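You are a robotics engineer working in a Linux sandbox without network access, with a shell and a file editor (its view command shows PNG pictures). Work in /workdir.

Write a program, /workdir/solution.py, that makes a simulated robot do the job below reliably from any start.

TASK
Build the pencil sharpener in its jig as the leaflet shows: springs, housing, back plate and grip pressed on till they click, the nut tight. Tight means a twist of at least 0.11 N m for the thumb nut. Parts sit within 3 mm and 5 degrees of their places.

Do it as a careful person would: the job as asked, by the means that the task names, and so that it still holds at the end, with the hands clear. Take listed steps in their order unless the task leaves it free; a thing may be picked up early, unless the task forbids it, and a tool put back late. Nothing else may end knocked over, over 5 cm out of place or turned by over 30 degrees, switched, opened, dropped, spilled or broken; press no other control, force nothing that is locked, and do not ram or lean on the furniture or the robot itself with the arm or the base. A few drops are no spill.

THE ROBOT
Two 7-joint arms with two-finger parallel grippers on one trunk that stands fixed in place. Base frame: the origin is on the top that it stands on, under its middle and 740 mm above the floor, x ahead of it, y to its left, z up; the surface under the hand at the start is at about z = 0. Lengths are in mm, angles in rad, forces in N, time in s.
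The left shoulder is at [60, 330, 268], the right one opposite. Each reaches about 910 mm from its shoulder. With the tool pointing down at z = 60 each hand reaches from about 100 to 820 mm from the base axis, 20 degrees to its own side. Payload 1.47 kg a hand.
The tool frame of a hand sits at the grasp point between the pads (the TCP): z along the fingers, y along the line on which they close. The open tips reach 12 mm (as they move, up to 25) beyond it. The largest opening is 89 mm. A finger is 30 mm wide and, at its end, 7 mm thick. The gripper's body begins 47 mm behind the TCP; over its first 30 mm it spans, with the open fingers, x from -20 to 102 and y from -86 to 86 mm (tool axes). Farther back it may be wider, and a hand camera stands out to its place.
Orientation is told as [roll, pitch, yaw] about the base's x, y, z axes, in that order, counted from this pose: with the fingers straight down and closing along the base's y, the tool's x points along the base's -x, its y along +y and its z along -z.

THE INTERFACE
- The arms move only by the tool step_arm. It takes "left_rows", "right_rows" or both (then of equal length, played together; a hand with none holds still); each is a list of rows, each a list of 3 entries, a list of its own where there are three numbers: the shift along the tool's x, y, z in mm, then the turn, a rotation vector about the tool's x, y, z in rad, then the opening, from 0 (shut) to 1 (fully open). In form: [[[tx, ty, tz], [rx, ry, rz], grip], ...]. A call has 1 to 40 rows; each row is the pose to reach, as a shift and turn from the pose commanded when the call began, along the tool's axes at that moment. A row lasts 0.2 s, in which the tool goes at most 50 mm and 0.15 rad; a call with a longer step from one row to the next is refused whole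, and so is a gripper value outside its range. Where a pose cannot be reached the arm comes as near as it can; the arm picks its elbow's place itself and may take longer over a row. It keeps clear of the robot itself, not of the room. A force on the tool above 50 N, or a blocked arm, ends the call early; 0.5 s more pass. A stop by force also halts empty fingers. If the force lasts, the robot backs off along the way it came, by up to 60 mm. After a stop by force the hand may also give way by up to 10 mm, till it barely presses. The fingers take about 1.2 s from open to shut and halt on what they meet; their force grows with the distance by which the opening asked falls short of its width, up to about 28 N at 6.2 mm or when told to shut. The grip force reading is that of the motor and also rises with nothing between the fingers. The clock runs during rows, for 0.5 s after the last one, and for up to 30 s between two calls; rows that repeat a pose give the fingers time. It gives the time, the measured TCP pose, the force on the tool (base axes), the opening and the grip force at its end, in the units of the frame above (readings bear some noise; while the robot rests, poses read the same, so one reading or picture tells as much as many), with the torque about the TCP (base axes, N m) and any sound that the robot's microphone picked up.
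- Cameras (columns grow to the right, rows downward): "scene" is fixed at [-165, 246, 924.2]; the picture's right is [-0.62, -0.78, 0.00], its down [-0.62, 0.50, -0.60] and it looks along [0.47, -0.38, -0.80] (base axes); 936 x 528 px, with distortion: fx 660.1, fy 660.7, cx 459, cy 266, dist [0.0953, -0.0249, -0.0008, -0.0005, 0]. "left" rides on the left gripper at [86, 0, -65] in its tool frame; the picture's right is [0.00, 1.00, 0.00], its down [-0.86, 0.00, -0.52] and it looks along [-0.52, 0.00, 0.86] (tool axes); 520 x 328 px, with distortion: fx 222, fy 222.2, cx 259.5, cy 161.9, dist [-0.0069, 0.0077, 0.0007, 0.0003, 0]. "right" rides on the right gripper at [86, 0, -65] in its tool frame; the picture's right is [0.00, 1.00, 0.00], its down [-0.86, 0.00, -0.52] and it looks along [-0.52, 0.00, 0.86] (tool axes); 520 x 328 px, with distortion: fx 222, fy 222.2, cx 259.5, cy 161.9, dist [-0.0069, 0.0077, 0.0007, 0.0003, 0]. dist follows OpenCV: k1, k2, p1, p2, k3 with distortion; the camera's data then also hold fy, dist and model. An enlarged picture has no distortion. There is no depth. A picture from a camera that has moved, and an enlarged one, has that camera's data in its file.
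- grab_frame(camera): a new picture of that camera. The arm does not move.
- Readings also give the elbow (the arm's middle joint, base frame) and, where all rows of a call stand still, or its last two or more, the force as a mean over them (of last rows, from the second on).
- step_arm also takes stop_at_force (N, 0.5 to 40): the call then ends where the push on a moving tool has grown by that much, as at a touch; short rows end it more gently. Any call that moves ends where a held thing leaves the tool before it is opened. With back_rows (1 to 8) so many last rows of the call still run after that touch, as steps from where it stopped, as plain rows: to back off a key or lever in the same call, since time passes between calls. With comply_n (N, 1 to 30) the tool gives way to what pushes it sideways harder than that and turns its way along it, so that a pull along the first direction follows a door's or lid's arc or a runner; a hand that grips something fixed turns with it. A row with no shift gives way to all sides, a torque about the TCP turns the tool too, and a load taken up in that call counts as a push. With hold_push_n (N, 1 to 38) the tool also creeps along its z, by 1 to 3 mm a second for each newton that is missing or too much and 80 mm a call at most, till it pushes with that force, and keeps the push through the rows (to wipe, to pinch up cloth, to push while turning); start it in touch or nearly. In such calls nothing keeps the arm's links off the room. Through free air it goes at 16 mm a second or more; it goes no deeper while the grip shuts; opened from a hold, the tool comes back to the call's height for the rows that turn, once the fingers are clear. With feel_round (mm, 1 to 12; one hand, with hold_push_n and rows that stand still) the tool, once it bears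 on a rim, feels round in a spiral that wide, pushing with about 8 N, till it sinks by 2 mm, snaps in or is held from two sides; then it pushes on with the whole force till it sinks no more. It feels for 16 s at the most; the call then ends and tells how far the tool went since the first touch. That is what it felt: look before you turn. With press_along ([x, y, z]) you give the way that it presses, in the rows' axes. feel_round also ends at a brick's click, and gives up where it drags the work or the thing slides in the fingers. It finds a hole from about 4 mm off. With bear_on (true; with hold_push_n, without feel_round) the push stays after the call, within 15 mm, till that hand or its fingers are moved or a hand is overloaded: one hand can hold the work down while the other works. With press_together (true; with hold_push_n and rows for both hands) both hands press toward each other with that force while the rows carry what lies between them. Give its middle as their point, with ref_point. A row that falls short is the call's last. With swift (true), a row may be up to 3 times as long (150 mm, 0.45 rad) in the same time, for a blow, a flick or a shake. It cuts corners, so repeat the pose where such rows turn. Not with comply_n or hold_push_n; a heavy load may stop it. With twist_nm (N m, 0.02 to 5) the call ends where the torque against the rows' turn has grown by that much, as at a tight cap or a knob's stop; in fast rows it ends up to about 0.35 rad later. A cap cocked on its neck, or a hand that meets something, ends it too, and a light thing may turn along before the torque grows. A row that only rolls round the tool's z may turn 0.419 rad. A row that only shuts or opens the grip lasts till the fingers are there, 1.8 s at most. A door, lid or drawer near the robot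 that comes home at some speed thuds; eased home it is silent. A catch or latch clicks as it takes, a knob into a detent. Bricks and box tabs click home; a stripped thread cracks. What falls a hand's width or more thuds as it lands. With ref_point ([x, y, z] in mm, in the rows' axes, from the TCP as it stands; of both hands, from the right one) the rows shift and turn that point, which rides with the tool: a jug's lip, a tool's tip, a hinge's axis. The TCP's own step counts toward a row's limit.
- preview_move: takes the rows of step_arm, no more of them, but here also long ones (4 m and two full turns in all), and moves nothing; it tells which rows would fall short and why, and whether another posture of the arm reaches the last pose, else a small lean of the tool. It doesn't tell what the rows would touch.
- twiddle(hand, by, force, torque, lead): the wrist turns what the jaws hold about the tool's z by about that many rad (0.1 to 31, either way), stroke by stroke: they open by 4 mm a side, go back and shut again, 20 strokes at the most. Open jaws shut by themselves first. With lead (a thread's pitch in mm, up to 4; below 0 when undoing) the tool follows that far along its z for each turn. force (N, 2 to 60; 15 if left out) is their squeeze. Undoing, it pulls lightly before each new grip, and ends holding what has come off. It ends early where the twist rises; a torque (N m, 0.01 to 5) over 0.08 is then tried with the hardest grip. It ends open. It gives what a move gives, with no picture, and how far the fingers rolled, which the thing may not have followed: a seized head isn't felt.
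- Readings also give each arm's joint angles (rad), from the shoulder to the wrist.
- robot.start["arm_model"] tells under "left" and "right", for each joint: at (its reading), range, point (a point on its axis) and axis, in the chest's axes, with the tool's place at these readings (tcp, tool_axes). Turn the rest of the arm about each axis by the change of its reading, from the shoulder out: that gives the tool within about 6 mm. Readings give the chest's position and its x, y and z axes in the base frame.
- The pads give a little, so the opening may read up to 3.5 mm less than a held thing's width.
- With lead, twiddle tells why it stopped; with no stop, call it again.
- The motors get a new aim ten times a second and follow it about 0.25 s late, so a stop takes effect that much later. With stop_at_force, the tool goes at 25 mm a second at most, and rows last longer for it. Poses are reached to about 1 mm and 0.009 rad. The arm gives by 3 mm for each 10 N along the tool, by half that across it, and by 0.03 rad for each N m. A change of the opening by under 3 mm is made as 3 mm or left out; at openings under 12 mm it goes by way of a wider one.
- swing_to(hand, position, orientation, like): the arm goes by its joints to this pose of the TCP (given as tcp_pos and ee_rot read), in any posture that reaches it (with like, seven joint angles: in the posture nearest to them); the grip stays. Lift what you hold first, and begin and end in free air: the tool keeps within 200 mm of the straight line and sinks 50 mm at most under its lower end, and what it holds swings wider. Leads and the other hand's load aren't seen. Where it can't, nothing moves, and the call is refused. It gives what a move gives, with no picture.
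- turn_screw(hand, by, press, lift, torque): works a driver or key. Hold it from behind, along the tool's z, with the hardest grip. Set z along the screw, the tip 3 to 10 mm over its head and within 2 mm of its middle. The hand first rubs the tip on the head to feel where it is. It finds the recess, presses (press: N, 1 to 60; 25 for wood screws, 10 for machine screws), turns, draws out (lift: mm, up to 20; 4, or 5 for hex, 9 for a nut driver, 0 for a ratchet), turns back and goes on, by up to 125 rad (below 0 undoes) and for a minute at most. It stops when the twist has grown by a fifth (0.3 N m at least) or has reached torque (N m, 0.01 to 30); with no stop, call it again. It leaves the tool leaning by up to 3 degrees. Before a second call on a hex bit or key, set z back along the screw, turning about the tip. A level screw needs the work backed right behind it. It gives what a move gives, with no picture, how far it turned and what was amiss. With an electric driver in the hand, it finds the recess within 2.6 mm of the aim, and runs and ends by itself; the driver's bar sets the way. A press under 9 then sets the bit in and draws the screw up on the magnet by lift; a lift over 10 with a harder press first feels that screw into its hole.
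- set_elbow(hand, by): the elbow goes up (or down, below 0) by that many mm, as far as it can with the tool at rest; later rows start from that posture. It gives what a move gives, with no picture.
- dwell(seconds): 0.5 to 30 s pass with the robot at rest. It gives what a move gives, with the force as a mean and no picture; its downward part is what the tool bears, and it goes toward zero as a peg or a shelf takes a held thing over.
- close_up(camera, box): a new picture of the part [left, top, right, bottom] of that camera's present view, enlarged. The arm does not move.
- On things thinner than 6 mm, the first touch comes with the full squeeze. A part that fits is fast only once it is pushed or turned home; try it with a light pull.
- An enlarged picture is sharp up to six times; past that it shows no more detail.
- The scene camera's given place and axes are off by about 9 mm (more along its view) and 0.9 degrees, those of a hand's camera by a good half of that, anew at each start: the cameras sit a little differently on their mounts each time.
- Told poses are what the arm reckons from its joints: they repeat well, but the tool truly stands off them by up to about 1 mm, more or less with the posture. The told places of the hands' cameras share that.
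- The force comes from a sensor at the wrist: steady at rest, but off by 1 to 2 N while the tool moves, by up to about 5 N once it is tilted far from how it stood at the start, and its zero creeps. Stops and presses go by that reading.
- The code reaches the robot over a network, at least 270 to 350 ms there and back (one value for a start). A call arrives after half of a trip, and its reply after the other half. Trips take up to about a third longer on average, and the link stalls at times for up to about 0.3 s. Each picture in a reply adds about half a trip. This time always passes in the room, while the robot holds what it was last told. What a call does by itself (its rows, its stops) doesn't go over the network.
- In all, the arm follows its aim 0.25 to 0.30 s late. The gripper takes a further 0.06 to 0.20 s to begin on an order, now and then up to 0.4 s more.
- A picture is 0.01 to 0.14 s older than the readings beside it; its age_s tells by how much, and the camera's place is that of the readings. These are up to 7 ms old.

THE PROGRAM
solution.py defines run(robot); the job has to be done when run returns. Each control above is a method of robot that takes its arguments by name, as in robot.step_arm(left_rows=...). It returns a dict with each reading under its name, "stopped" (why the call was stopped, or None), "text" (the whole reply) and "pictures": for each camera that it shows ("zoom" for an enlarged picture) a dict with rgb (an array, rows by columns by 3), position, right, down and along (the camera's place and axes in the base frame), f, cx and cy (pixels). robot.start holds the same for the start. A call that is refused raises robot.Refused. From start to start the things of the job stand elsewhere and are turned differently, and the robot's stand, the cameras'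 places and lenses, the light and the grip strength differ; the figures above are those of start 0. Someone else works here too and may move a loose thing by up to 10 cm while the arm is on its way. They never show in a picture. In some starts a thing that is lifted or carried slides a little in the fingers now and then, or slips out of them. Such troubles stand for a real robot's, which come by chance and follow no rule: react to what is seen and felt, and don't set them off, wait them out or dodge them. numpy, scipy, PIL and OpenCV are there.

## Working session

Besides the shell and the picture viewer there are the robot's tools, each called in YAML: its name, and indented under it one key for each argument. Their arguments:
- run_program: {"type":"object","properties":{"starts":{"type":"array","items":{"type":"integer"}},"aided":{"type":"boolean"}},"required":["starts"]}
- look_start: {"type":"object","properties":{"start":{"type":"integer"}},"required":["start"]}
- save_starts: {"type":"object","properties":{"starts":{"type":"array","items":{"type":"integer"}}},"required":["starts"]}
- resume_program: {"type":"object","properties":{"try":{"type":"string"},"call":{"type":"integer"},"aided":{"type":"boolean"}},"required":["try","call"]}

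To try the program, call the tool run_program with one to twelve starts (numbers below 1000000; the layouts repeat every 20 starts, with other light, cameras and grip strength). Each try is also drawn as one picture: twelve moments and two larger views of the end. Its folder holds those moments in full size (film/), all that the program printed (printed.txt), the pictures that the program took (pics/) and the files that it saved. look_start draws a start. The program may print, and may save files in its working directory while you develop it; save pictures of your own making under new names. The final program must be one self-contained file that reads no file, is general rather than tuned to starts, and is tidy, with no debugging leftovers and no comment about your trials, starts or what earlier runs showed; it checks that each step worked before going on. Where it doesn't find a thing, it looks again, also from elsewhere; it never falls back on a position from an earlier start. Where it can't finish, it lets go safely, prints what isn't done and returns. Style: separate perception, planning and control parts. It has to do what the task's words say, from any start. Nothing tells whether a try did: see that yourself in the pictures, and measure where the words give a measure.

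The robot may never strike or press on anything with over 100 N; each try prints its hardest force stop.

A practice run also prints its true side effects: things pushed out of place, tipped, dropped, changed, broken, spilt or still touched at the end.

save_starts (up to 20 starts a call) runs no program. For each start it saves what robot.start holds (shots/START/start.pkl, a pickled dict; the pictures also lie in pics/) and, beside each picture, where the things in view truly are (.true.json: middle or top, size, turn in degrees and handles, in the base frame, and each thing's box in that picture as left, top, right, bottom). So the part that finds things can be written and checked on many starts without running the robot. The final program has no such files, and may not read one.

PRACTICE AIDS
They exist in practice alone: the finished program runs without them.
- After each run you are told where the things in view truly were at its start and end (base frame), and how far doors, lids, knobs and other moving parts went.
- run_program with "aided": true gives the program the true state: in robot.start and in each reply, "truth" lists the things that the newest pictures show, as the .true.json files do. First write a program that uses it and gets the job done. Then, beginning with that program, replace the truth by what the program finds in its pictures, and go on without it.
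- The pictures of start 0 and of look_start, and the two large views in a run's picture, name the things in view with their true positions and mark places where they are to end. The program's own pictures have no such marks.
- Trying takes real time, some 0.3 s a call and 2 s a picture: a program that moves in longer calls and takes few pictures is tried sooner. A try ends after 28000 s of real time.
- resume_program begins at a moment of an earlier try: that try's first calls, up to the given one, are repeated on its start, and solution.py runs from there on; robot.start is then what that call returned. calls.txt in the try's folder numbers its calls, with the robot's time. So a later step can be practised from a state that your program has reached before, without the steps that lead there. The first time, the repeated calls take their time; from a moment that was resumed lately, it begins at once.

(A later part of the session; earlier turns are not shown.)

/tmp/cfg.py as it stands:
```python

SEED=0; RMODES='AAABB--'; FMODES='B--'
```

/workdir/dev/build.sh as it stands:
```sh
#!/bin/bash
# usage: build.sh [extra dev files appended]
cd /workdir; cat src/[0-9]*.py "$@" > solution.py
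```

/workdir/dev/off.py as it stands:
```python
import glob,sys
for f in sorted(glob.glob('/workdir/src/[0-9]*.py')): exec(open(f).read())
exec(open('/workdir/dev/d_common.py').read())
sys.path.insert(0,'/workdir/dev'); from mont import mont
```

```bash
cd /workdir; cat src/38_world.py; cat src/50_control.py
```

```text
class World:
    """Where the things stand, which parts are still on their pegs, and which are in the jig."""

    AREA = np.array([(-280, -580), (220, 520)])
    ROOM_ENDS = (350, 540)
    SEEN, SEATED = 0.3, 0.4

    def __init__(self, bases):
        self.stand = [(TRUNK, flat())] + [(ARM_BASE, flat(*base)) for base in bases]
        self.poses, self.last_seen, self.pegged, self.fitted = {}, {}, list(PEGS), []
        self.table, self.touched = np.zeros((0, 2)), set()

    @property
    def frame(self):
        """The jig's frame, or a place ahead of the robot as long as the jig isn't found."""
        return self.poses.get(JIG, flat(280))

    @property
    def top(self):
        """The height of what is built so far."""
        return max(self.poses[part][2, 3] + part.shape.height for part in [JIG, *self.fitted])

    def holds(self, skeleton):
        """Whether an arm keeps well off the walls beyond the table, or at least no nearer to them than its shoulder."""
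        points = apply(inverse(self.frame), skeleton)[:, :2]
        return bool((points < np.maximum(self.ROOM_ENDS, points[0] + 20)).all())

    def bodies(self, *without):
        return [(thing.shape, pose) for thing, pose in self.poses.items() if thing not in without]

    def around(self, pose, *without):
        """The bodies that may hide something at this place."""
        return [(shape, at) for shape, at in self.stand + self.bodies(LEAFLET, *without) if distance(at, pose) < shape.radius + 140]

    def members(self, thing):
        """The thing itself and what sits fast on it."""
        riders = {BLOCK: self.pegged, JIG: [part for part in self.fitted if part not in TURNING]}
        return [thing] + riders.get(thing, [])

    def shape(self, thing):
        """A thing's shape with all that sits fast on it."""
        if thing is BLOCK:
            return joined([(BLOCK.shape, flat())] + [(part.shape, PEGS[part]) for part in self.pegged])
        if thing is JIG and self.fitted:
            return joined([(part.shape, inverse(self.frame) @ self.poses[part]) for part in self.members(JIG)])
        return thing.shape

    def holder(self, part):
        return BLOCK if part in self.pegged else part

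    def loose(self):
        """The things that stand on the table by themselves, the largest first."""
        things = [BLOCK] + [part for part in STEPS if part not in self.pegged + self.fitted]
        return sorted(things, key=lambda thing: -len(thing.shape.tops) * thing.shape.spacing ** 2)

    def put(self, thing, pose):
        """Notes where a thing is; what is on the block or in the jig goes with it."""
        if thing is BLOCK:
            self.poses.update({part: pose @ PEGS[part] for part in self.pegged})
        if thing is JIG:
            self.poses.update({part: pose @ inverse(self.frame) @ self.poses[part] for part in self.fitted})
        self.poses[thing] = self.last_seen[thing] = pose
        if abs(pose[2, 3]) < 3:
            self.table = np.r_[self.table, apply(pose, thing.shape.corners[::3])[:, :2]]

    def forget(self, thing):
        for member in self.members(thing):
            self.poses.pop(member, None)

    def lift(self, part):
        """Notes that a part is in a hand."""
        self.forget(part)
        self.pegged = [other for other in self.pegged if other is not part]

    def foreseen(self, part):
        """The world as it will be when this part's turn has come."""
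        later = copy(self)
        later.fitted = STEPS[:STEPS.index(part)]
        later.poses = {**self.poses, **{other: self.frame @ other.seat for other in later.fitted}}
        return later

    def cells(self):
        """Points all over the part of the table where things may stand."""
        return apply(self.frame, at_height(grid(*self.AREA, 25), 0))

    def open_table(self, view):
        """The mask of the pixels that show the part of the table where things may be."""
        points = apply(inverse(self.frame), view.onto_plane(np.indices(view.size).T, 0))[..., :2]
        inside = ((points > self.AREA[0]) & (points < self.AREA[1])).all(-1)
        return inside * view.free_of(self.stand + self.bodies(JIG, BLOCK, *STEPS))

    def seek(self, thing, views):
        """The best fit for a thing that stands somewhere on the table."""
        cells = self.cells()[:, :2]
        fit = search(views, self.shape(thing), thing.turns, cells.min(0), cells.max(0), self.stand + self.bodies())
        return replace(fit, pose=thing.shape.on_table(fit.pose))

    def seek_fallen(self, part, views, place=None):
        """The best fit for a part that may also lie on its side, or on the things near a place."""
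        known = self.bodies(LEAFLET)
        strays = [StrayEdges(view, self.open_table(view), known) for view in views]
        tops = np.vstack([apply(pose, shape.tops) for shape, pose in known])
        tops = [] if place is None else tops[np.linalg.norm(tops[:, :2] - place[:2, 3], axis=1) < 110, 2]
        return best_of([self.seek(part, views), *(search_fallen(strays, part, levels, known) for levels in ([0], tops) if len(levels))])

    def review(self, views):
        """Forgets the loose things that these views don't show where they were."""
        for thing in self.loose():
            if thing in self.poses:
                shape, pose = self.shape(thing), self.poses[thing]
                others = self.around(pose, *self.members(thing))
                if share_in_view(views, shape, pose, others) > 0.8:
                    fit = examine(views, shape, pose, thing.turns, others)
                    if fit.score < 0.8 * thing.sure or distance(fit.pose, pose) > 6:
                        self.forget(thing)

    def locate(self, thing, views, doubt):
        """Measures a thing's place from near by, given how far off it may be; tells whether it is there.

        The ring gear's heading is easily mistaken from afar.  The clear drawer hardly shows from near by when it lies
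        on its side, and is then taken to be where it was found.
        """
        shape, pose = self.shape(thing), self.poses[thing]
        spread = (doubt, doubt, 0.1, 1e-4, 1e-4, 1e-4 if thing.turns == ROUND and tilt_of(pose) < 0.1 else 0.03 * doubt)
        widths = (2.5, 1.5, 0.8, 0.4, 0.2, 0.2)[0 if doubt > 2 else 1:]
        others = self.around(pose, *self.members(thing))
        fit = refine(views, shape, pose, spread, others, widths, flat(*pose[:3, 3]))
        if thing is RING and fit.score < thing.sure:
            turned_round = find_heading(views, shape, fit.pose, (1, 1, 0.1, 1e-4, 1e-4, 0.1), others)
            fit = turned_round if turned_round.score > fit.score + 0.1 else fit
        if fit.score > self.SEEN:
            self.put(thing, fit.pose)
        return fit.score > self.SEEN or (thing is DRAWER and tilt_of(pose) > 0.6)

    def locate_jig(self, views, extra):
        others = extra + [(part.shape, self.poses[part]) for part in self.fitted if part in TURNING]
        fit = refine(views, self.shape(JIG), self.frame, (0.7, 0.7, 0.3, 1e-4, 1e-4, 0.003), others, (0.8, 0.4, 0.2, 0.2))
        if fit.score > self.SEEN:
            self.put(JIG, upright(fit.pose))

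    def locate_fitted(self, part, views, extra):
        """Measures how a part sits in the jig.  The spindle leans in its bush and turns by itself."""
        pose = self.poses[part]
        others = extra + self.around(pose, part)
        if part is SPINDLE:
            fit, *turned = (refine(views, part.shape, pose @ flat(yaw=turn), (0.4, 0.4, 0.05, 0.015, 0.015, 0.1), others,
                                   (1.2, 0.8, 0.4, 0.2, 0.15), pivot=pose @ flat(z=10)) for turn in (0, -0.25, 0.25))
            fit = best_of(turned) if best_of(turned).score > fit.score + 0.02 else fit
        else:
            spread = (0.5, 0.5, 0.05, 1e-4, 1e-4, 1e-4 if part.turns == ROUND else 0.03)
            fit = refine(views, part.shape, pose, spread, others, (0.8, 0.4, 0.2, 0.2))
        if fit.score > 0.9 * part.sure:
            self.poses[part] = fit.pose
        if part is SPINDLE and ROLLER in self.fitted:
            self.poses[ROLLER] = self.target(ROLLER, SPINDLE, 28)

    def seated(self, part, views):
        """Whether the views show a part in its seat."""
        pose = self.poses[part]
        spread = (1, 1, 0.3, 0.015, 0.03 if part is CRANK else 0.015, 1e-4 if part.turns == ROUND else 0.05)
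        fit = refine(views, part.shape, pose, spread, self.around(pose, part))
        if fit.score < self.SEATED or distance(fit.pose, pose) > 2.2:
            return False
        if part not in (CRANK, NUT):
            self.locate_fitted(part, views, [])
        return True

    def locate_spindle(self, views):
        """Finds which way the spindle's arm points; gives the angle from its place."""
        pose = self.poses[SPINDLE]
        fit = find_heading(views, SPINDLE.shape, pose, (0.5, 0.5, 0.3, 0.015, 0.015, 0.1), self.around(pose, SPINDLE))
        self.poses[SPINDLE] = pose @ flat(yaw=yaw_of(fit.pose) - yaw_of(pose))
        return wrap(yaw_of(fit.pose) - yaw_of(self.frame @ SPINDLE.seat))

    def locate_crank(self, views):
        """Finds which way the crank points; gives the angle from its place, or None."""
        seat = self.frame @ CRANK.seat
        shape = joined([(CRANK.shape, flat())] + [(GRIP.shape, inverse(CRANK.seat) @ GRIP.seat)] * (GRIP in self.fitted))
        fit = find_heading(views, shape, seat, (0.5, 0.5, 0.3, 0.005, 0.03, 0.1), self.around(seat, CRANK, GRIP))
        if fit.score < self.SEEN:
            return None
        self.poses[CRANK] = flat(*fit.pose[:2, 3], seat[2, 3], yaw_of(fit.pose))
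        self.poses.update({part: self.poses[CRANK] @ inverse(CRANK.seat) @ part.seat for part in (NUT, GRIP) if part in self.fitted})
        return wrap(yaw_of(fit.pose) - yaw_of(seat))

    def locate_held(self, part, grasp, held, views):
        """A part's pose in the hand's frame, and whether it has slid from how it was held.

        It slides in the plane of the pads, and any way but down takes more proof.
        """
        hand = views[0].hand
        pose, pivot = hand @ held, hand @ flat(-grasp.aside, 0, 6 - finger_reach(grasp.width))
        others, twist = self.around(pose, part), 1e-4 if part.turns == ROUND else 0.1
        firm = refine(views, part.shape, pose, (1, 1, 0.2, 0.003, 0.01, twist if part is SPINDLE else twist / 5), others, pivot=pivot)

        def slides(shifts, drops, tips):
            return [shifted(pivot @ flat(x) @ leaning(tip) @ inverse(pivot) @ pose, dz=-drop) for x, drop, tip in product(shifts, drops, tips)]

        def credit(fit):
            shift = apply(fit.pose, part.shape.middle) - apply(pose, part.shape.middle)
            below_pads = apply(inverse(hand) @ fit.pose, part.shape.corners)[:, 2].max() < -finger_reach(grasp.width) - 3
            return fit.score - below_pads - 0.06 - np.clip(0.02 * (np.hypot(*shift[:2]) + max(0.0, shift[2])), 0.02, 0.2)

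        guesses = slides([0], (0, 5), (0, -0.2, 0.2))
        if firm.score < 0.5:
            guesses += likeliest(views, part.shape, slides((-6, 0, 6), range(0, 36, 5), np.linspace(-0.9, 0.9, 13)), others, 6)
        loose = max((refine(views, part.shape, guess, (3, 1, 3, 0.003, 0.12, twist), others, (2, 1.2, 0.8, 0.4, 0.2, 0.2), pivot)
                     for guess in guesses), key=credit)
        slid = credit(loose) > firm.score
        fit = loose if slid else firm
        return replace(fit, pose=inverse(hand) @ fit.pose), slid

    def target(self, part, base, height):
        """Where a part has to go, judged by the part that it meets on its way down from that height."""
        seat = self.frame @ part.seat
        met, last = (self.poses[other] @ inverse(other.seat) @ part.seat for other in (base, part.halts[-1][1]))
        turns_with_it = part.turns != ROUND and part.halts[-1][1].turns != ROUND
        return flat(*apply(met, (0, 0, height / 2))[:2], seat[2, 3], yaw_of(last if turns_with_it else seat))


# =============================================================================
# Control
# =============================================================================

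class Setback(Exception):
    """Something went wrong in a step, which is then begun again."""


class Unreachable(Setback):
    """The arm can't get to a pose."""


class Refusal(Unreachable):
    """The robot didn't begin a move."""


class Stuck(Exception):
    """A step can't be done."""


class Arm:
    """One arm with its gripper and camera.  It keeps count of the pose last commanded, as rows start from that."""

    ROW_SHIFT, CARRYING_SHIFT, ROW_TURN, ROWS = 45.0, 24.0, 0.14, 40
    LOOKOUT_HEIGHT = 330.0

    def __init__(self, robot, side):
        self.robot, self.side = robot, side
        self.reading = robot.start
        self.joints = Kinematics(robot.start["arm_model"][side], robot.start["chest position"])
        self.base = self.joints.base
        self.aim, self.grip = self.pose, 1.0
        picture = robot.start["pictures"][side]
        self.told_mount = inverse(self.pose) @ rigid(camera_axes(picture), picture["position"])
        self.mount, self.calibrated = self.told_mount, False
        self.lens = picture["f"], np.array([picture["cx"], picture["cy"]]), np.array(picture["rgb"].shape[1::-1])
        self.load_width = None
        self.sounds = []

    def read(self, name):
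        return np.array(self.reading[f"{self.side}_{name}"], float)

    @property
    def pose(self):
        return rigid(Rotation.from_euler("xyz", self.read("ee_rot")).as_matrix(), self.read("tcp_pos"))

    @property
    def opening(self):
        return float(self.read("grip_width"))

    def call(self, control, **arguments):
        """Orders a move; returns why it was stopped, or None."""
        try:
            self.reading = getattr(self.robot, control)(**arguments)
        except self.robot.Refused as refusal:
            raise Refusal(f"the {self.side} arm refused a move: {refusal}") from refusal
        if self.reading.get("heard"):
            self.sounds.append(self.reading["heard"])
        return self.reading["stopped"]

    def check_load(self):
        if self.load_width is not None and self.opening < self.grip * FULL_OPENING + min(3.0, self.load_width / 2):
            self.load_width = None
            raise Setback("the part slipped out of the fingers")

    def rows(self, poses):
        steps = [to_vector(inverse(self.aim) @ pose) for pose in poses]
        return {f"{self.side}_rows": [[(TOOL_AXES * s[:3]).tolist(), (TOOL_AXES * s[3:]).tolist(), self.grip] for s in steps]}

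    def can_follow(self, poses):
        """Whether the joints, and the robot's own body, let the hand pass through these poses."""
        path = steps_along([self.aim, *poses], self.ROW_SHIFT, self.ROW_TURN)[:self.ROWS]
        return "every row is in reach" in self.robot.preview_move(**self.rows(path))["text"]

    def follow(self, poses, stride=ROW_SHIFT, **options):
        """Moves through the poses in straight lines; returns why the move ended early, or None.

        If the hand comes to rest short of its aim with nothing pushing it back, the move is taken up again from there.
        """
        path, lapses = steps_along([self.aim, *poses], stride, self.ROW_TURN), 0
        while path:
            part = path[:self.ROWS]
            stopped = self.call("step_arm", **self.rows(part), **options)
            short = distance(self.pose, part[-1]) > (5 if lapses < 2 else 15) + np.linalg.norm(self.read("ft_force")) / 2
            passed, self.aim = nearest_on([self.aim, *part], self.pose) if stopped or short else (len(part), part[-1])
            self.check_load()
            if stopped or (short and lapses == 2):
                return stopped or "the arm fell short"
            path = path[passed:]
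            if short:
                ahead = [pose for pose in path[:-1] if distance(pose, self.aim) > 2]
                path, lapses = steps_along([self.aim, *ahead, path[-1]], stride, self.ROW_TURN), lapses + 1
        return None

    def go(self, poses, **options):
        """A move that has to get through."""
        stopped = self.follow(poses, **options)
        if stopped:
            raise (Unreachable if "blocked" in stopped else Setback)(f"a move of the {self.side} arm ended early: {stopped}")

    def swing(self, goal):
        """Goes by the joints, into the posture with the elbow straight above the line from the base to the hand."""
        like = self.joints.solve(goal)
        stopped = self.call("swing_to", hand=self.side, position=goal[:3, 3].tolist(), like=None if like is None else like.tolist(),
                            orientation=Rotation.from_matrix(goal[:3, :3]).as_euler("xyz").tolist())
        self.aim = self.pose if stopped else goal
        self.check_load()
        if stopped:
            raise (Unreachable if "blocked" in stopped else Setback)(f"a swing of the {self.side} arm ended early: {stopped}")

    def turn_to(self, goal):
        """Turns the hand on the spot: in a swing, or by rows where it is too near the robot's body for that."""
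        try:
            self.swing(goal)
        except Refusal:
            self.go([from_polar(self.base, *(polar(self.base, self.aim) + polar(self.base, goal)) / 2), goal])

    def arrive(self, goal, wiggle=0.025):
        """Comes to the pose from a little above and aside in yaw, since very small steps are not made."""
        for _ in range(3):
            stopped = self.follow([goal @ flat(0, 0, 3.5, wiggle), goal], stop_at_force=6)
            miss = to_vector(inverse(goal) @ self.pose)
            if stopped or (np.hypot(*miss[:2]) < 0.3 and np.abs(miss[3:]).max() < 0.006):
                break
            self.aim = self.pose

    def open_to(self, width):
        self.grip, self.load_width = float(np.clip(width / FULL_OPENING, 0, 1)), None
        self.call("step_arm", **self.rows([self.aim]))

    def press(self, most=30.0, step=3.0):
        """Pushes straight down till there is a click, and eases off; tells whether it clicked.

        The arm bends outwards as it pushes, so the aim leans inwards to match.
        """
        start, rest, heard = self.pose, self.read("ft_force"), len(self.sounds)
        outward = unit(start[:2, 3] - self.base)
        for _ in range(9):
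            force = self.read("ft_force") - rest
            if "snap" in self.sounds[heard:] or force[2] > most:
                break
            drift = self.pose[:2, 3] - start[:2, 3] - 0.15 * force[:2]
            self.follow([shifted(self.aim, *(-0.25 * step * outward - 0.7 * drift), -step)] * 2)
        self.follow([shifted(start, dz=self.pose[2, 3] - start[2, 3] - 0.5)])
        return "snap" in self.sounds[heard:]

    def roll(self, angle, **options):
        """Shuts the fingers, turns about the hand's axis, anticlockwise as seen from above, and opens them again."""
        opening, turns = self.opening, np.r_[np.zeros(7), np.linspace(0, angle, 2 + int(abs(angle) / 0.405))[1:]]
        stopped = self.call("step_arm", **{f"{self.side}_rows": [[[0, 0, 0], [0, 0, -turn], 0.0] for turn in turns.tolist()]}, **options)
        self.aim = self.pose
        self.open_to(opening)
        return stopped

    def twiddle(self, angle, lead, torque):
        stopped = self.call("twiddle", hand=self.side, by=angle, lead=lead, torque=torque)
        self.aim, self.grip = self.pose, self.opening / FULL_OPENING
        return stopped

    def picture(self, box):
        picture = self.robot.close_up(camera=self.side, box=[float(v) for v in box])["pictures"]["zoom"]
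        hand = rigid(camera_axes(picture) @ self.told_mount[:3, :3].T, self.read("tcp_pos"))
        return View(picture, hand, self.mount, self.opening)

    def picture_of(self, points, margin=4.0):
        """The largest picture that holds these points."""
        focal, centre, size = self.lens
        local = apply(inverse(self.pose @ self.mount), points)
        pixels = (centre + focal * local[:, :2] / np.maximum(local[:, 2:], 1.0)).clip(0, size)
        low, high = pixels.min(0) - margin, pixels.max(0) + margin
        span = size * np.clip(((high - low) / size).max(), 1 / 6, 1)
        corner = ((low + high - span) / 2).clip(0, size - span)
        return self.picture([*corner, *(corner + span)])

    def whole_picture(self):
        return self.picture([0, 0, *self.lens[2]])

    def panorama(self):
        """Enlarged pictures of all that lies above the fingers in the camera's view."""
        return [self.picture([left, top, left + 200, top + 126]) for top in (0, 114) for left in (0, 160, 320)]


def camera_axes(picture):
    return Rotation.from_matrix(np.c_[picture["right"], picture["down"], picture["along"]]).as_matrix()


def nearest_on(path, pose):
    """The pose on the path that lies nearest to the given one, and before it the number of the stretch that it is on."""
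    options = []
    for a, b in zip(path, path[1:]):
        run = b[:3, 3] - a[:3, 3]
        options.append(between(a, b, np.clip((pose[:3, 3] - a[:3, 3]) @ run / (run @ run + 1e-9), 0, 1)))
    return min(enumerate(options), key=lambda option: np.linalg.norm(to_vector(inverse(option[1]) @ pose) * [1, 1, 1, 30, 30, 30]))
```

```bash
cd /workdir; ls runs | tail -14; cat dev/show.py; cat dev/crop.py; cat dev/d_log.py; cat dev/e4.py; cat dev/cfg.py; cat dev/j.py
```

```text
052_start203
053_start203
054_start148
054_start149
054_start150
054_start151
054_start153
054_start154
054_start155
054_start156
054_start157
054_start158
054_start159
054_start223
"""show.py run k1 k2 ... : overlays of logged measurements"""
exec(open('/workdir/dev/off.py').read())
ALL=[JIG,BLOCK,LEAFLET]+STEPS; BY={p.name:p for p in ALL}
def wload(W,S):
    W.poses={BY[n]:v for n,v in S['poses'].items()}; W.last_seen={BY[n]:v for n,v in S['last_seen'].items()}; W.pegged=[BY[n] for n in S['pegged']]; W.fitted=[BY[n] for n in S['fitted']]; W.table=S['table']
def unpack(d): return View(dict(rgb=cv2.imdecode(d['png'],1),f=d['f'],cx=d['cx'],cy=d['cy']),d['hand'],d['mount'],d['opening'])
def mload(run,k):
    M=pickle.load(open('/workdir/runs/%s/m/%03d.pkl'%(run,k),'rb')); M['V']=[unpack(d) for d in M['views']]; M['W']=World([(60,-330),(60,330)]); wload(M['W'],M['S']); M['P']=BY[M['part']]; return M
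def tile(ims,cols=2,name='/workdir/pics/o.png'):
    h,w=ims[0].shape[:2]; ims=[cv2.resize(i,(w,h)) for i in ims]
    while len(ims)%cols: ims.append(ims[0]*0)
    cv2.imwrite(name,np.vstack([np.hstack(ims[i:i+cols]) for i in range(0,len(ims),cols)]))
if __name__=='__main__':
    ims=[]
    for k in sys.argv[2:]:
        M=mload(sys.argv[1],int(k)); W=M['W']; P=M['P']
        for v in M['V'][-1:]: ims.append(overlay(v,[(W.shape(P),M['pose'])],W.around(M['pose'],*W.members(P))))
    tile(ims)
"""crop.py run:k ... : crops round the true place of the part, with the fit drawn"""
exec(open('/workdir/dev/show.py').read().split("if __name__")[0])
TN={'drawer':'clear drawer','roller':'fluted roller','grip':'crank grip','spring 1':'feed spring','spring 2':'feed spring'}
def crops(M,pose=None,n=3,draw=True,size=400,at=None):
    P=M['P']; pose=M['pose'] if pose is None else pose; c=apply(pose,P.shape.middle)
    T=[t for t in M['truth'] if t['name']==TN.get(P.name,P.name)]
    if T and at is None: c=np.array(min(T,key=lambda t:np.linalg.norm(t['centre']-c))['centre'])
    out=[]
    for v in M['V']:
        p=v.project(c); s=v.focal/np.linalg.norm(c-v.pose[:3,3]); h=int((np.ptp(P.shape.corners,axis=0).max()*.75+8)*s)
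        if v.contains(p,h*0.3) and v.sample(v.clear,c[None])[0]>.5 and len(out)<n:
            im=cv2.resize(cv2.getRectSubPix(v.rgb[...,::-1].copy(),(2*h,2*h),tuple(map(float,p))),(size,size),interpolation=cv2.INTER_CUBIC)
            if draw:
                tr=EdgeTrace(v,P.shape,pose,[],0)
                for q in ((tr.pixels-p)*size/(2*h)+size/2-.5).round().astype(int): cv2.circle(im,tuple(map(int,q)),0,(0,255,0),-1)
            out.append(im)
    return out+[np.zeros((size,size,3),np.uint8)]*(n-len(out))
if __name__=='__main__':
    ims=[]
    for a in sys.argv[1:]:
        run,k=a.split(':'); ims+=crops(mload(run,int(k)),draw=not os.environ.get('RAW'))
    tile(ims,3)


import pickle,time,os,glob,re,traceback
cv2.setNumThreads(1)
np.set_printoptions(suppress=True,linewidth=200,precision=2)
ALL=[JIG,BLOCK,LEAFLET]+STEPS; BY={p.name:p for p in ALL}
LOG=open('log.txt','w',buffering=1); T0=time.time(); G={}
def log(*a): print(*a,file=LOG)
def pv(p):
    v=to_vector(p); return '[%.1f %.1f %.1f|%.3f %.3f %.3f]'%tuple(v)
TN={'drawer':'clear drawer','roller':'fluted roller','grip':'crank grip','spring 1':'feed spring','spring 2':'feed spring'}
class Count:
    def __init__(s,r,n,start): s.r=r; s.n=n; s.start=start; s.Refused=r.Refused; s.truth=[]; s.t=r.start['time_s']; s.pics=0
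    def __getattr__(s,k):
        def f(**a):
            s.n+=1
            if time.time()-T0>globals().get('CAP',1e9): raise TimeoutError('cap')
            try: rep=getattr(s.r,k)(**a)
            except s.r.Refused as e: log('   #',s.n,k,'REFUSED',str(e)[:300]); raise
            s.t=rep.get('time_s',s.t); s.truth=rep.get('truth',[]); s.pics+=k=='close_up'
            if k=='preview_move' and 'every row is in reach' not in rep['text']: log('   #',s.n,'preview',rep['text'][:260].replace('\n',' '))
            if rep.get('stopped') or rep.get('heard'): log('   #',s.n,k,re.sub('stopped in .*the force on the tool changed by as much.*','touch',str(rep.get('stopped')))[:200],rep.get('heard') or '',rep.get('right_tcp_pos'),'t',s.t)
            return rep
        return f
_rows=Arm.rows
def rows(s,poses): s.last=(s.aim,poses); return _rows(s,poses)
Arm.rows=rows
_call=Arm.call
def call(s,control,**a):
    s.last0=s.__dict__.pop('last',None); r=_call(s,control,**a)
    if control=='step_arm' and not r and s.last0 and distance(s.pose,s.last0[1][-1])>3+np.linalg.norm(s.read('ft_force'))/2:
        log('   LAPSE',G['r'].n,polar(s.base,s.last0[0]),'->',polar(s.base,s.last0[1][-1]),'at',polar(s.base,s.pose),[pv(inverse(s.last0[0])@p) for p in s.last0[1][:3]],[k for k in a if 'rows' not in k],' | '.join(l for l in s.reading['text'].split('\n') if not l.startswith(('left_','chest'))))
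    return r
Arm.call=call
def wstate(W): return dict(poses={p.name:v for p,v in W.poses.items()},last_seen={p.name:v for p,v in W.last_seen.items()},pegged=[p.name for p in W.pegged],fitted=[p.name for p in W.fitted],table=W.table)
def wload(W,S):
    W.poses={BY[n]:v for n,v in S['poses'].items()}; W.last_seen={BY[n]:v for n,v in S['last_seen'].items()}; W.pegged=[BY[n] for n in S['pegged']]; W.fitted=[BY[n] for n in S['fitted']]; W.table=S['table']
def vpack(v): return dict(png=cv2.imencode('.png',v.rgb)[1],f=v.focal,cx=v.centre[0],cy=v.centre[1],hand=v.hand,opening=v.opening,mount=inverse(v.hand)@v.pose)
ALLFITS=[]
_refine=refine
def refine(*a,**k):
    f=_refine(*a,**k); ALLFITS.append((f,a[2])); return f
def tru(part,pose):
    n=TN.get(part.name,part.name); T=[t for t in G['r'].truth if t['name']==n]
    if not T: return ''
    c=(part.shape.corners.min(0)+part.shape.corners.max(0))/2; c=apply(pose,c); t=min(T,key=lambda t:np.linalg.norm(t['centre']-c))
    return 'truth%s yaw %s tilt %s'%((t['centre']-c).round(1),t['yaw'],t.get('tilt'))
def watch(name):
    fn=getattr(World,name)
    def w(W,*a):
        S=wstate(W); n0=len(ALLFITS); r=fn(W,*a); FITS=ALLFITS[n0:]; part=a[0] if isinstance(a[0],Part) else JIG if name=='locate_jig' else SPINDLE if name=='locate_spindle' else CRANK
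        V=[x for x in a if isinstance(x,list) and x and isinstance(x[0],View)][0]; G['k']=G.get('k',0)+1
        if FITS:
            f,p0=FITS[0] if name=='seated' else max(FITS,key=lambda x:x[0].score); d=pv(inverse(p0)@f.pose)
            if name=='locate_fitted' and part is SPINDLE: f=Fit(W.poses[part],f.score)
            if name=='locate_held': d='(firm %.2f loose %.2f) '%(FITS[0][0].score,max(x[0].score for x in FITS[1:]))+('SLID ' if r[1] else '')+pv(r[0].pose@a[1].hand); f=Fit(V[0].hand@r[0].pose,r[0].score)
            if name in('locate_fitted','locate_crank','seated','locate_spindle'): d+=' seat '+pv(inverse(W.frame@part.seat)@f.pose)
            if name!='spot' or part in W.poses: log('  %03d'%G['k'],name,part.name,'%.2f'%f.score,d if name!='spot' else pv(W.poses[part]),r if isinstance(r,(bool,np.bool_)) else '',tru(part,f.pose) if name not in('spot','locate_jig') else '')
            if name!='spot': pickle.dump(dict(name=name,part=part.name,S=S,views=[vpack(v) for v in V],pose=f.pose,start=p0,held=a[2] if name=='locate_held' else None,grasp=a[1].__dict__ if name=='locate_held' else None,extra=[x[1] for x in a[-1]] if name in('locate_jig','locate_fitted') else None,truth=G['r'].truth),open('m/%03d.pkl'%G['k'],'wb'))
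        return r
    setattr(World,name,w)
for n in('locate','locate_jig','locate_fitted','seated','locate_crank','locate_held','locate_spindle'): watch(n)
def after(cls,name,say):
    fn=getattr(cls,name)
    def w(s,*a,**k):
        r=fn(s,*a,**k); log('  ',name,say(s,r,*a)); return r
    setattr(cls,name,w)
after(Job,'approach',lambda s,r,p:f"{r.arm.side} {'fit' if r.to_fit else 'FETCH'} {polar(r.arm.base,s.arm.aim)} w{r.grasp.width} aside{r.grasp.aside} lean{r.grasp.lean} c{r.cost:.1f} t{G['r'].t}")
after(Job,'grasp',lambda s,r,p:f"w {s.arm.load_width} now {s.arm.opening} F{s.arm.read('ft_force')}")
after(Job,'feel_down',lambda s,r,t,g,e:f"{pv(inverse(s.load.hand_for(t))@s.builder.pose)} F{s.builder.read('ft_force')} w{s.builder.opening}")
after(Job,'line_up',lambda s,r,h,b:f"{h} {pv(inverse(s.load.hand_for(shifted(r,dz=h)))@s.builder.pose)}")
after(Job,'calibrate',lambda s,r,a:f"{a.side} {pv(inverse(a.told_mount)@a.mount)} jig {pv(s.world.frame)}")
after(Job,'survey',lambda s,r,*a:f"missing {[p.name for p in a[0] if p not in s.world.poses]} t{G['r'].t}")
def _sf(s,r,p,V,place=None):
    G['k']=G.get('k',0)+1; pickle.dump(dict(name='seek_fallen',part=p.name,S=wstate(s),views=[vpack(v) for v in V],pose=r.pose,place=place,truth=G['r'].truth),open('m/%03d.pkl'%G['k'],'wb'))
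    return f"{G['k']:03d} {p.name} {r.score:.2f} at {r.pose[:3,3]} tilt {tilt_of(r.pose):.2f} views {len(V)} {tru(p,r.pose)}"
after(World,'seek_fallen',_sf)
after(World,'seek',lambda s,r,p,V:f"{p.name} {r.score:.2f} {r.pose[:2,3]}")
after(Job,'set_down',lambda s,r:f"{polar(s.arm.base,s.arm.aim)}")
_follow=Arm.follow
def follow(s,poses,*a,**k):
    a0=s.aim; r=_follow(s,poses,*a,**k)
    if r=='the arm fell short': log('   SHORT',polar(s.base,a0),'->',polar(s.base,poses[-1]),'at',polar(s.base,s.pose),'J',s.read('joint angles'),s.reading['text'][:400].replace('\n',' '))
    return r
Arm.follow=follow
after(Arm,'press',lambda s,r:f"{r} z{s.pose[2,3]:.1f}")
after(Arm,'roll',lambda s,r,a:f"{a:.2f} z{s.pose[2,3]:.1f} w{s.opening}")
after(Arm,'twiddle',lambda s,r,*a:f"{s.reading['text'].split('fingers rolled')[-1][:90]!r}")
_persist=Job.persist
def persist(s,name,step):
    r=G['r']; log('==',name,'call',r.n,'t',r.t,'real',round(time.time()-T0),'cpu',round(time.process_time()),'pics',r.pics)
    _persist(s,name,step)
    if G['aided'] and name.split()[0] in('run','tighten','turn'):
        r.close_up(camera='right',box=[100,20,420,222]); log('   truth',[(t['name'],t['centre'],t['yaw'],t.get('tilt')) for t in r.truth if t['name'] in('crank','spindle','thumb nut')],'jig yaw',round(np.degrees(yaw_of(s.world.frame)),1))
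    r.dwell(seconds=.5)
    S=dict(W=wstate(s.world),n=r.n,start=r.start,left=len(s.todo)-1,arm=s.arm.side,arms={a.side:{k:getattr(a,k) for k in('reading','aim','grip','mount','calibrated')} for a in(s.builder,s.helper)})
    pickle.dump(S,open('st_%.1f.pkl'%r.t,'wb')); log('== saved after',name,'call',r.n)
Job.persist=persist
_print=print
def print(*a,**k):
    if 'file' not in k: log('!!',*a,'call',G['r'].n); _print(str(*a)[:140])
    else: _print(*a,**k)
def run(robot):
    os.makedirs('m',exist_ok=True); t=robot.start['time_s']; S=None; G['aided']='truth' in robot.start
    if t>0:
        for f in sorted(glob.glob('/workdir/runs/*/st_%.1f.pkl'%t)):
            C=pickle.load(open(f,'rb'))
            if np.allclose(C['arms']['right']['aim'][:3,3],robot.start['right_tcp_pos'],atol=4): S=C
    r=G['r']=Count(robot,S['n'] if S else 0,S['start'] if S else robot.start); job=Job(r)
    if S:
        wload(job.world,S['W']); job.planner.choose_parking(job.builder); job.todo=job.todo[-S['left']:]
        for a in(job.builder,job.helper):
            a.__dict__.update(S['arms'][a.side])
            if a.side==S['arm']: job.arm=a
    if 'hook' in globals(): hook(job)
    try:
        job.run(); print('The sharpener is built.')
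    except Stuck as reason:
        job.let_go(); print(f'Stopped: {reason}')
    except TimeoutError: log('!! capped')
    except Exception:
        log(traceback.format_exc()); raise
    log('== end call',r.n,'t',r.t,'real',round(time.time()-T0),'cpu',round(time.process_time()),'pics',r.pics)

# experiment: let parts fall during their carry, and see whether they are recovered
def hook(job):
    r=G['r']; rnd=np.random.default_rng(int(abs(sum(r.start['right_tcp_pos'])*10))+SEED); f0=job.fit; done=set()
    plan={p:rnd.choice(list(MODES.get(p,RMODES if p.turns==ROUND else FMODES))) for p in STEPS}
    if r.start['right_tcp_pos'][1]>0: plan={p:'-' for p in STEPS}
    log('PLAN',{p.name:str(m) for p,m in plan.items() if m!='-'})
    def fit():
        load=job.load; arm=job.arm; part=load.pick.part; W=job.world; mode=plan[part]
        if part in done or mode=='-': return f0()
        done.add(part); height,base=part.halts[0]; target=W.target(part,base,height)
        hover=load.hand_for(shifted(target,dz=max(height+10,W.top+18-target[2,3])))
        if mode=='A':
            job.travel_to_any(arm,(shifted(h,dz=50) for h in job.planner.spots(load)))
            for lean in(-1.0,0.7):
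                g=arm.aim@leaning(lean); g=shifted(g,dz=12-min(part.shape.heights(g@load.held).min(),finger_tips(g,20)[:,2].min()))
                if job.planner.obstacles(arm,5.).room(hand_boxes(arm.opening+12),[g])>0 and arm.can_follow([g]): arm.go([g]); break
            arm.open_to(arm.opening+12)
        elif mode=='B':
            go0=arm.go
            def go(poses,**k):
                if len(poses)<4 or 'stop_at_force' in k: return go0(poses,**k)
                path=steps_along([arm.aim,*poses],24,.14); far=[i for i,p in enumerate(path) if distance_across(p@load.held,W.frame@flat(-21))>120 and i<38] or [0]
                n=rnd.choice(far); path=path[:n+3]; rows=arm.rows(path); g=(arm.opening+12)/FULL_OPENING
                for q in rows[arm.side+'_rows'][n:]: q[2]=g
                arm.call('step_arm',**rows); arm.aim=arm.pose; arm.grip=g; arm.load_width=None; log('DROP B',part.name,load.pose[:3,3]); raise Setback('dropped on purpose')
            arm.go=go
            try: job.travel(arm,hover)
            finally: del arm.go
            return f0()
        else:
            job.travel(arm,hover)
            if mode=='D': job.line_up(height,base)
            arm.open_to(arm.opening+12)
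        log('DROP',mode,part.name,load.pose[:3,3]); raise Setback('dropped on purpose')
    job.fit=fit

SEED=5; MODES={SPINDLE:'B---',DRAWER:'B---'}; RMODES='-----B'; FMODES='-------B'; CAP=3700
import sys
exec(open('/workdir/dev/show.py').read().split("if __name__")[0])
def jobof(run,t=None):
    fs=sorted(glob.glob('runs/%s/st_*.pkl'%run),key=lambda f:float(f.split('st_')[-1][:-4]))
    if t: fs=[f for f in fs if float(f.split('st_')[-1][:-4])<=t]
    S=pickle.load(open(fs[-1],'rb'))
    class R: start=S['start']
    job=Job(R); wload(job.world,S['W']); job.planner.choose_parking(job.builder)
    for a in(job.builder,job.helper):
        a.__dict__.update(S['arms'][a.side])
        if a.side==S['arm']: job.arm=a
    return job
```

```bash
cd /workdir; dev/build.sh; for s in 154 151 155; do echo "#### $s"; grep -n '^!!' runs/054_start$s/log.txt | cut -c1-120 | head -5; done; awk '/DROP B drawer/,0' runs/054_start151/log.txt | cut -c1-220 | head -24;  awk '/DROP B chuck/,0' runs/054_start155/log.txt | cut -c1-220 | head -30; python dev/show.py 054_start154 62
```

```text
#### 154
41:!! Setback in 'fit the chuck': the part slipped out of the fingers. call 92
105:!! Setback in 'fit the spring 2': dropped on purpose. call 218
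134:!! Setback in 'fit the bush': the part slipped out of the fingers. call 277
140:!! Setback in 'fit the bush': the bush isn't between the fingers. call 299
146:!! Setback in 'fit the bush': the bush isn't between the fingers. call 321
#### 151
139:!! Setback in 'fit the bush': the bush catches on something. call 292
168:!! Setback in 'fit the drawer': dropped on purpose. call 355
181:!! Setback in 'fit the drawer': the fingers didn't get hold of the drawer. call 431
188:!! Setback in 'fit the drawer': the fingers didn't get hold of the drawer. call 458
195:!! Setback in 'fit the drawer': the fingers didn't get hold of the drawer. call 485
#### 155
35:!! Setback in 'fit the chuck': dropped on purpose. call 81
75:!! Setback in 'fit the chuck': the fingers didn't get hold of the chuck. call 237
92:!! Stopped: the chuck is nowhere to be seen call 310
DROP B drawer [239.59 -80.68  83.14]
!! Setback in 'fit the drawer': dropped on purpose. call 355
   seek drawer 0.02 [ 92.44 -24.69]
   seek_fallen 071 drawer 0.28 at [345.05  17.96  52.47] tilt 2.10 views 6 truth[-263.5   87.4  -15.9] yaw 30.0 tilt 90
   seek drawer 0.32 [126.14  50.23]
   seek_fallen 072 drawer 0.64 at [ 50.19 100.82  24.11] tilt 1.60 views 6 truth[ 0.1 -0.7 -0.5] yaw 30.0 tilt 90
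   # 379 swing_to REFUSED it found no way there; nothing moved
   seek drawer 0.09 [73.07 83.89]
   seek_fallen 073 drawer 0.47 at [93.73 68.26 23.44] tilt 1.58 views 6 truth[ 0.  -0.3 -0.3] yaw 30.0 tilt 90
   calibrate left [-2.5 2.2 -2.6|-0.008 0.009 -0.009] jig [297.4 -119.8 0.6|0.000 0.000 -0.001]
   approach right FETCH [431.1    1.6   95.28   0.91  -0.  ] w42 aside-13 lean0 c4.7 t743.3
  074 locate drawer 0.27 [0.5 -0.1 0.7|0.000 -0.006 -0.000] True truth[ 0.4 -1.  -0.4] yaw 30.0 tilt 90
  075 locate drawer 0.21 [0.2 -0.0 0.3|0.000 -0.006 -0.000] True truth[ 0.3 -0.5 -0.3] yaw 30.0 tilt 90
  076 locate_held drawer 0.23 (firm 0.23 loose 0.35) [0.1 0.6 -0.4|-0.009 0.007 0.001]  truth[-0.2 -0.7 -0.1] yaw -94.0 tilt 90
!! Setback in 'fit the drawer': the fingers didn't get hold of the drawer. call 431
   seek drawer 0.09 [75.34 82.71]
   seek_fallen 077 drawer 0.47 at [93.98 68.37 23.65] tilt 1.57 views 6 truth[-0.3 -0.5 -0.5] yaw -126.0 tilt 90
   approach right FETCH [431.36   1.59  95.45   0.91   0.  ] w42 aside-13 lean0 c4.6 t807.0
  078 locate drawer 0.27 [0.4 -0.1 0.4|0.000 -0.006 -0.000] True truth[-0.1 -0.9 -0.6] yaw -126.0 tilt 90
  079 locate drawer 0.21 [0.4 0.1 0.2|0.000 -0.005 -0.000] True truth[-0.2 -0.9 -0.4] yaw -126.0 tilt 90
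  080 locate_held drawer 0.23 (firm 0.23 loose 0.34) [0.1 0.6 -0.4|-0.011 0.009 -0.004]  truth[-0.5 -1.  -0. ] yaw -97.0 tilt 90
!! Setback in 'fit the drawer': the fingers didn't get hold of the drawer. call 458
   seek drawer 0.09 [75.46 82.99]
   seek_fallen 081 drawer 0.48 at [93.96 68.6  23.56] tilt 1.57 views 6 truth[-0.3 -0.8 -0.5] yaw -126.0 tilt 90
DROP B chuck [195.59 -96.72 100.03]
!! Setback in 'fit the chuck': dropped on purpose. call 81
   seek chuck 0.00 [0. 0.]
   seek_fallen 005 chuck 0.44 at [267.61  75.31  23.58] tilt 1.59 views 6 truth[17.9 28.6 -0.1] yaw -95.0 tilt 90
   seek chuck 0.06 [275.22  83.08]
   seek_fallen 006 chuck 0.69 at [261.21  65.5   23.16] tilt 1.56 views 6 truth[-0.8 -0.4 -0.4] yaw -95.0 tilt 90
   seek chuck 0.07 [274.01  78.71]
   seek_fallen 007 chuck 0.59 at [261.42  65.31  22.67] tilt 1.56 views 6 truth[-0.8 -0.2 -0.1] yaw -95.0 tilt 90
   seek chuck 0.08 [279.58  83.65]
   seek_fallen 008 chuck 0.74 at [261.65  64.62  23.12] tilt 1.56 views 6 truth[-1.2  0.5 -0.4] yaw -95.0 tilt 90
   approach right FETCH [488.09   1.12  95.57  -0.13   0.  ] w5 aside-13 lean0 c5.7 t258.9
  009 locate chuck 0.52 [0.2 0.1 -1.0|0.000 0.005 0.000] True truth[ 0.   0.5 -0.1] yaw -95.0 tilt 90
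  010 locate chuck 0.55 [0.1 0.1 0.1|-0.000 -0.002 -0.000] True truth[-0.   0.4 -0.2] yaw -95.0 tilt 90
  011 locate_held chuck 0.66 (firm 0.66 loose 0.66) [-0.6 -0.2 -0.5|0.010 -0.013 -0.005]  truth[ 0.3  0.5 -0.6] yaw 67.0 tilt 90
  012 locate_held chuck 0.65 (firm 0.65 loose 0.62) [-0.5 -0.2 -0.6|0.008 -0.013 -0.002]  truth[ 0.1 -0.1  0.1] yaw 85.0 tilt 90
   grasp w 4.8 now 4.8 F[-0.2 -0.2 -0.4]
  013 locate_held chuck 0.65 (firm 0.65 loose 0.62) [-0.5 -0.2 -0.6|0.007 -0.013 -0.002]  truth[ 0.1 -0.   0.1] yaw 88.0 tilt 90
   # 143 step_arm touch  [297.9, 121.6, 51.5] t 284.9
   set_down [510.33   1.09  86.5   -2.44   0.  ]
   seek chuck 0.07 [283.69 137.27]
   seek_fallen 014 chuck 0.40 at [275.15 147.38  22.99] tilt 1.58 views 6 truth[  7.5 -32.7   0.2] yaw 125.0 tilt 90
   seek chuck 0.19 [264.03 160.49]
   seek_fallen 015 chuck 0.49 at [272.87 159.34  23.35] tilt 1.59 views 6 truth[-0.2  0.3  0. ] yaw 125.0 tilt 90
   seek chuck 0.09 [286.33 134.98]
   seek_fallen 016 chuck 0.54 at [273.43 159.47  23.29] tilt 1.57 views 6 truth[-0.7  0.2 -0.3] yaw 125.0 tilt 90
   seek chuck 0.07 [ 330.8  -195.59]
   seek_fallen 017 chuck 0.30 at [258.65 114.13  23.91] tilt 1.59 views 6 truth[ 2.9 26.1 -0.4] yaw 125.0 tilt 90
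   seek chuck 0.15 [260.75 164.46]
   seek_fallen 018 chuck 0.41 at [272.19 160.27  23.38] tilt 1.58 views 6 truth[ 0.5 -0.7 -0. ] yaw 125.0 tilt 90
   seek chuck 0.10 [267.16 163.72]
```

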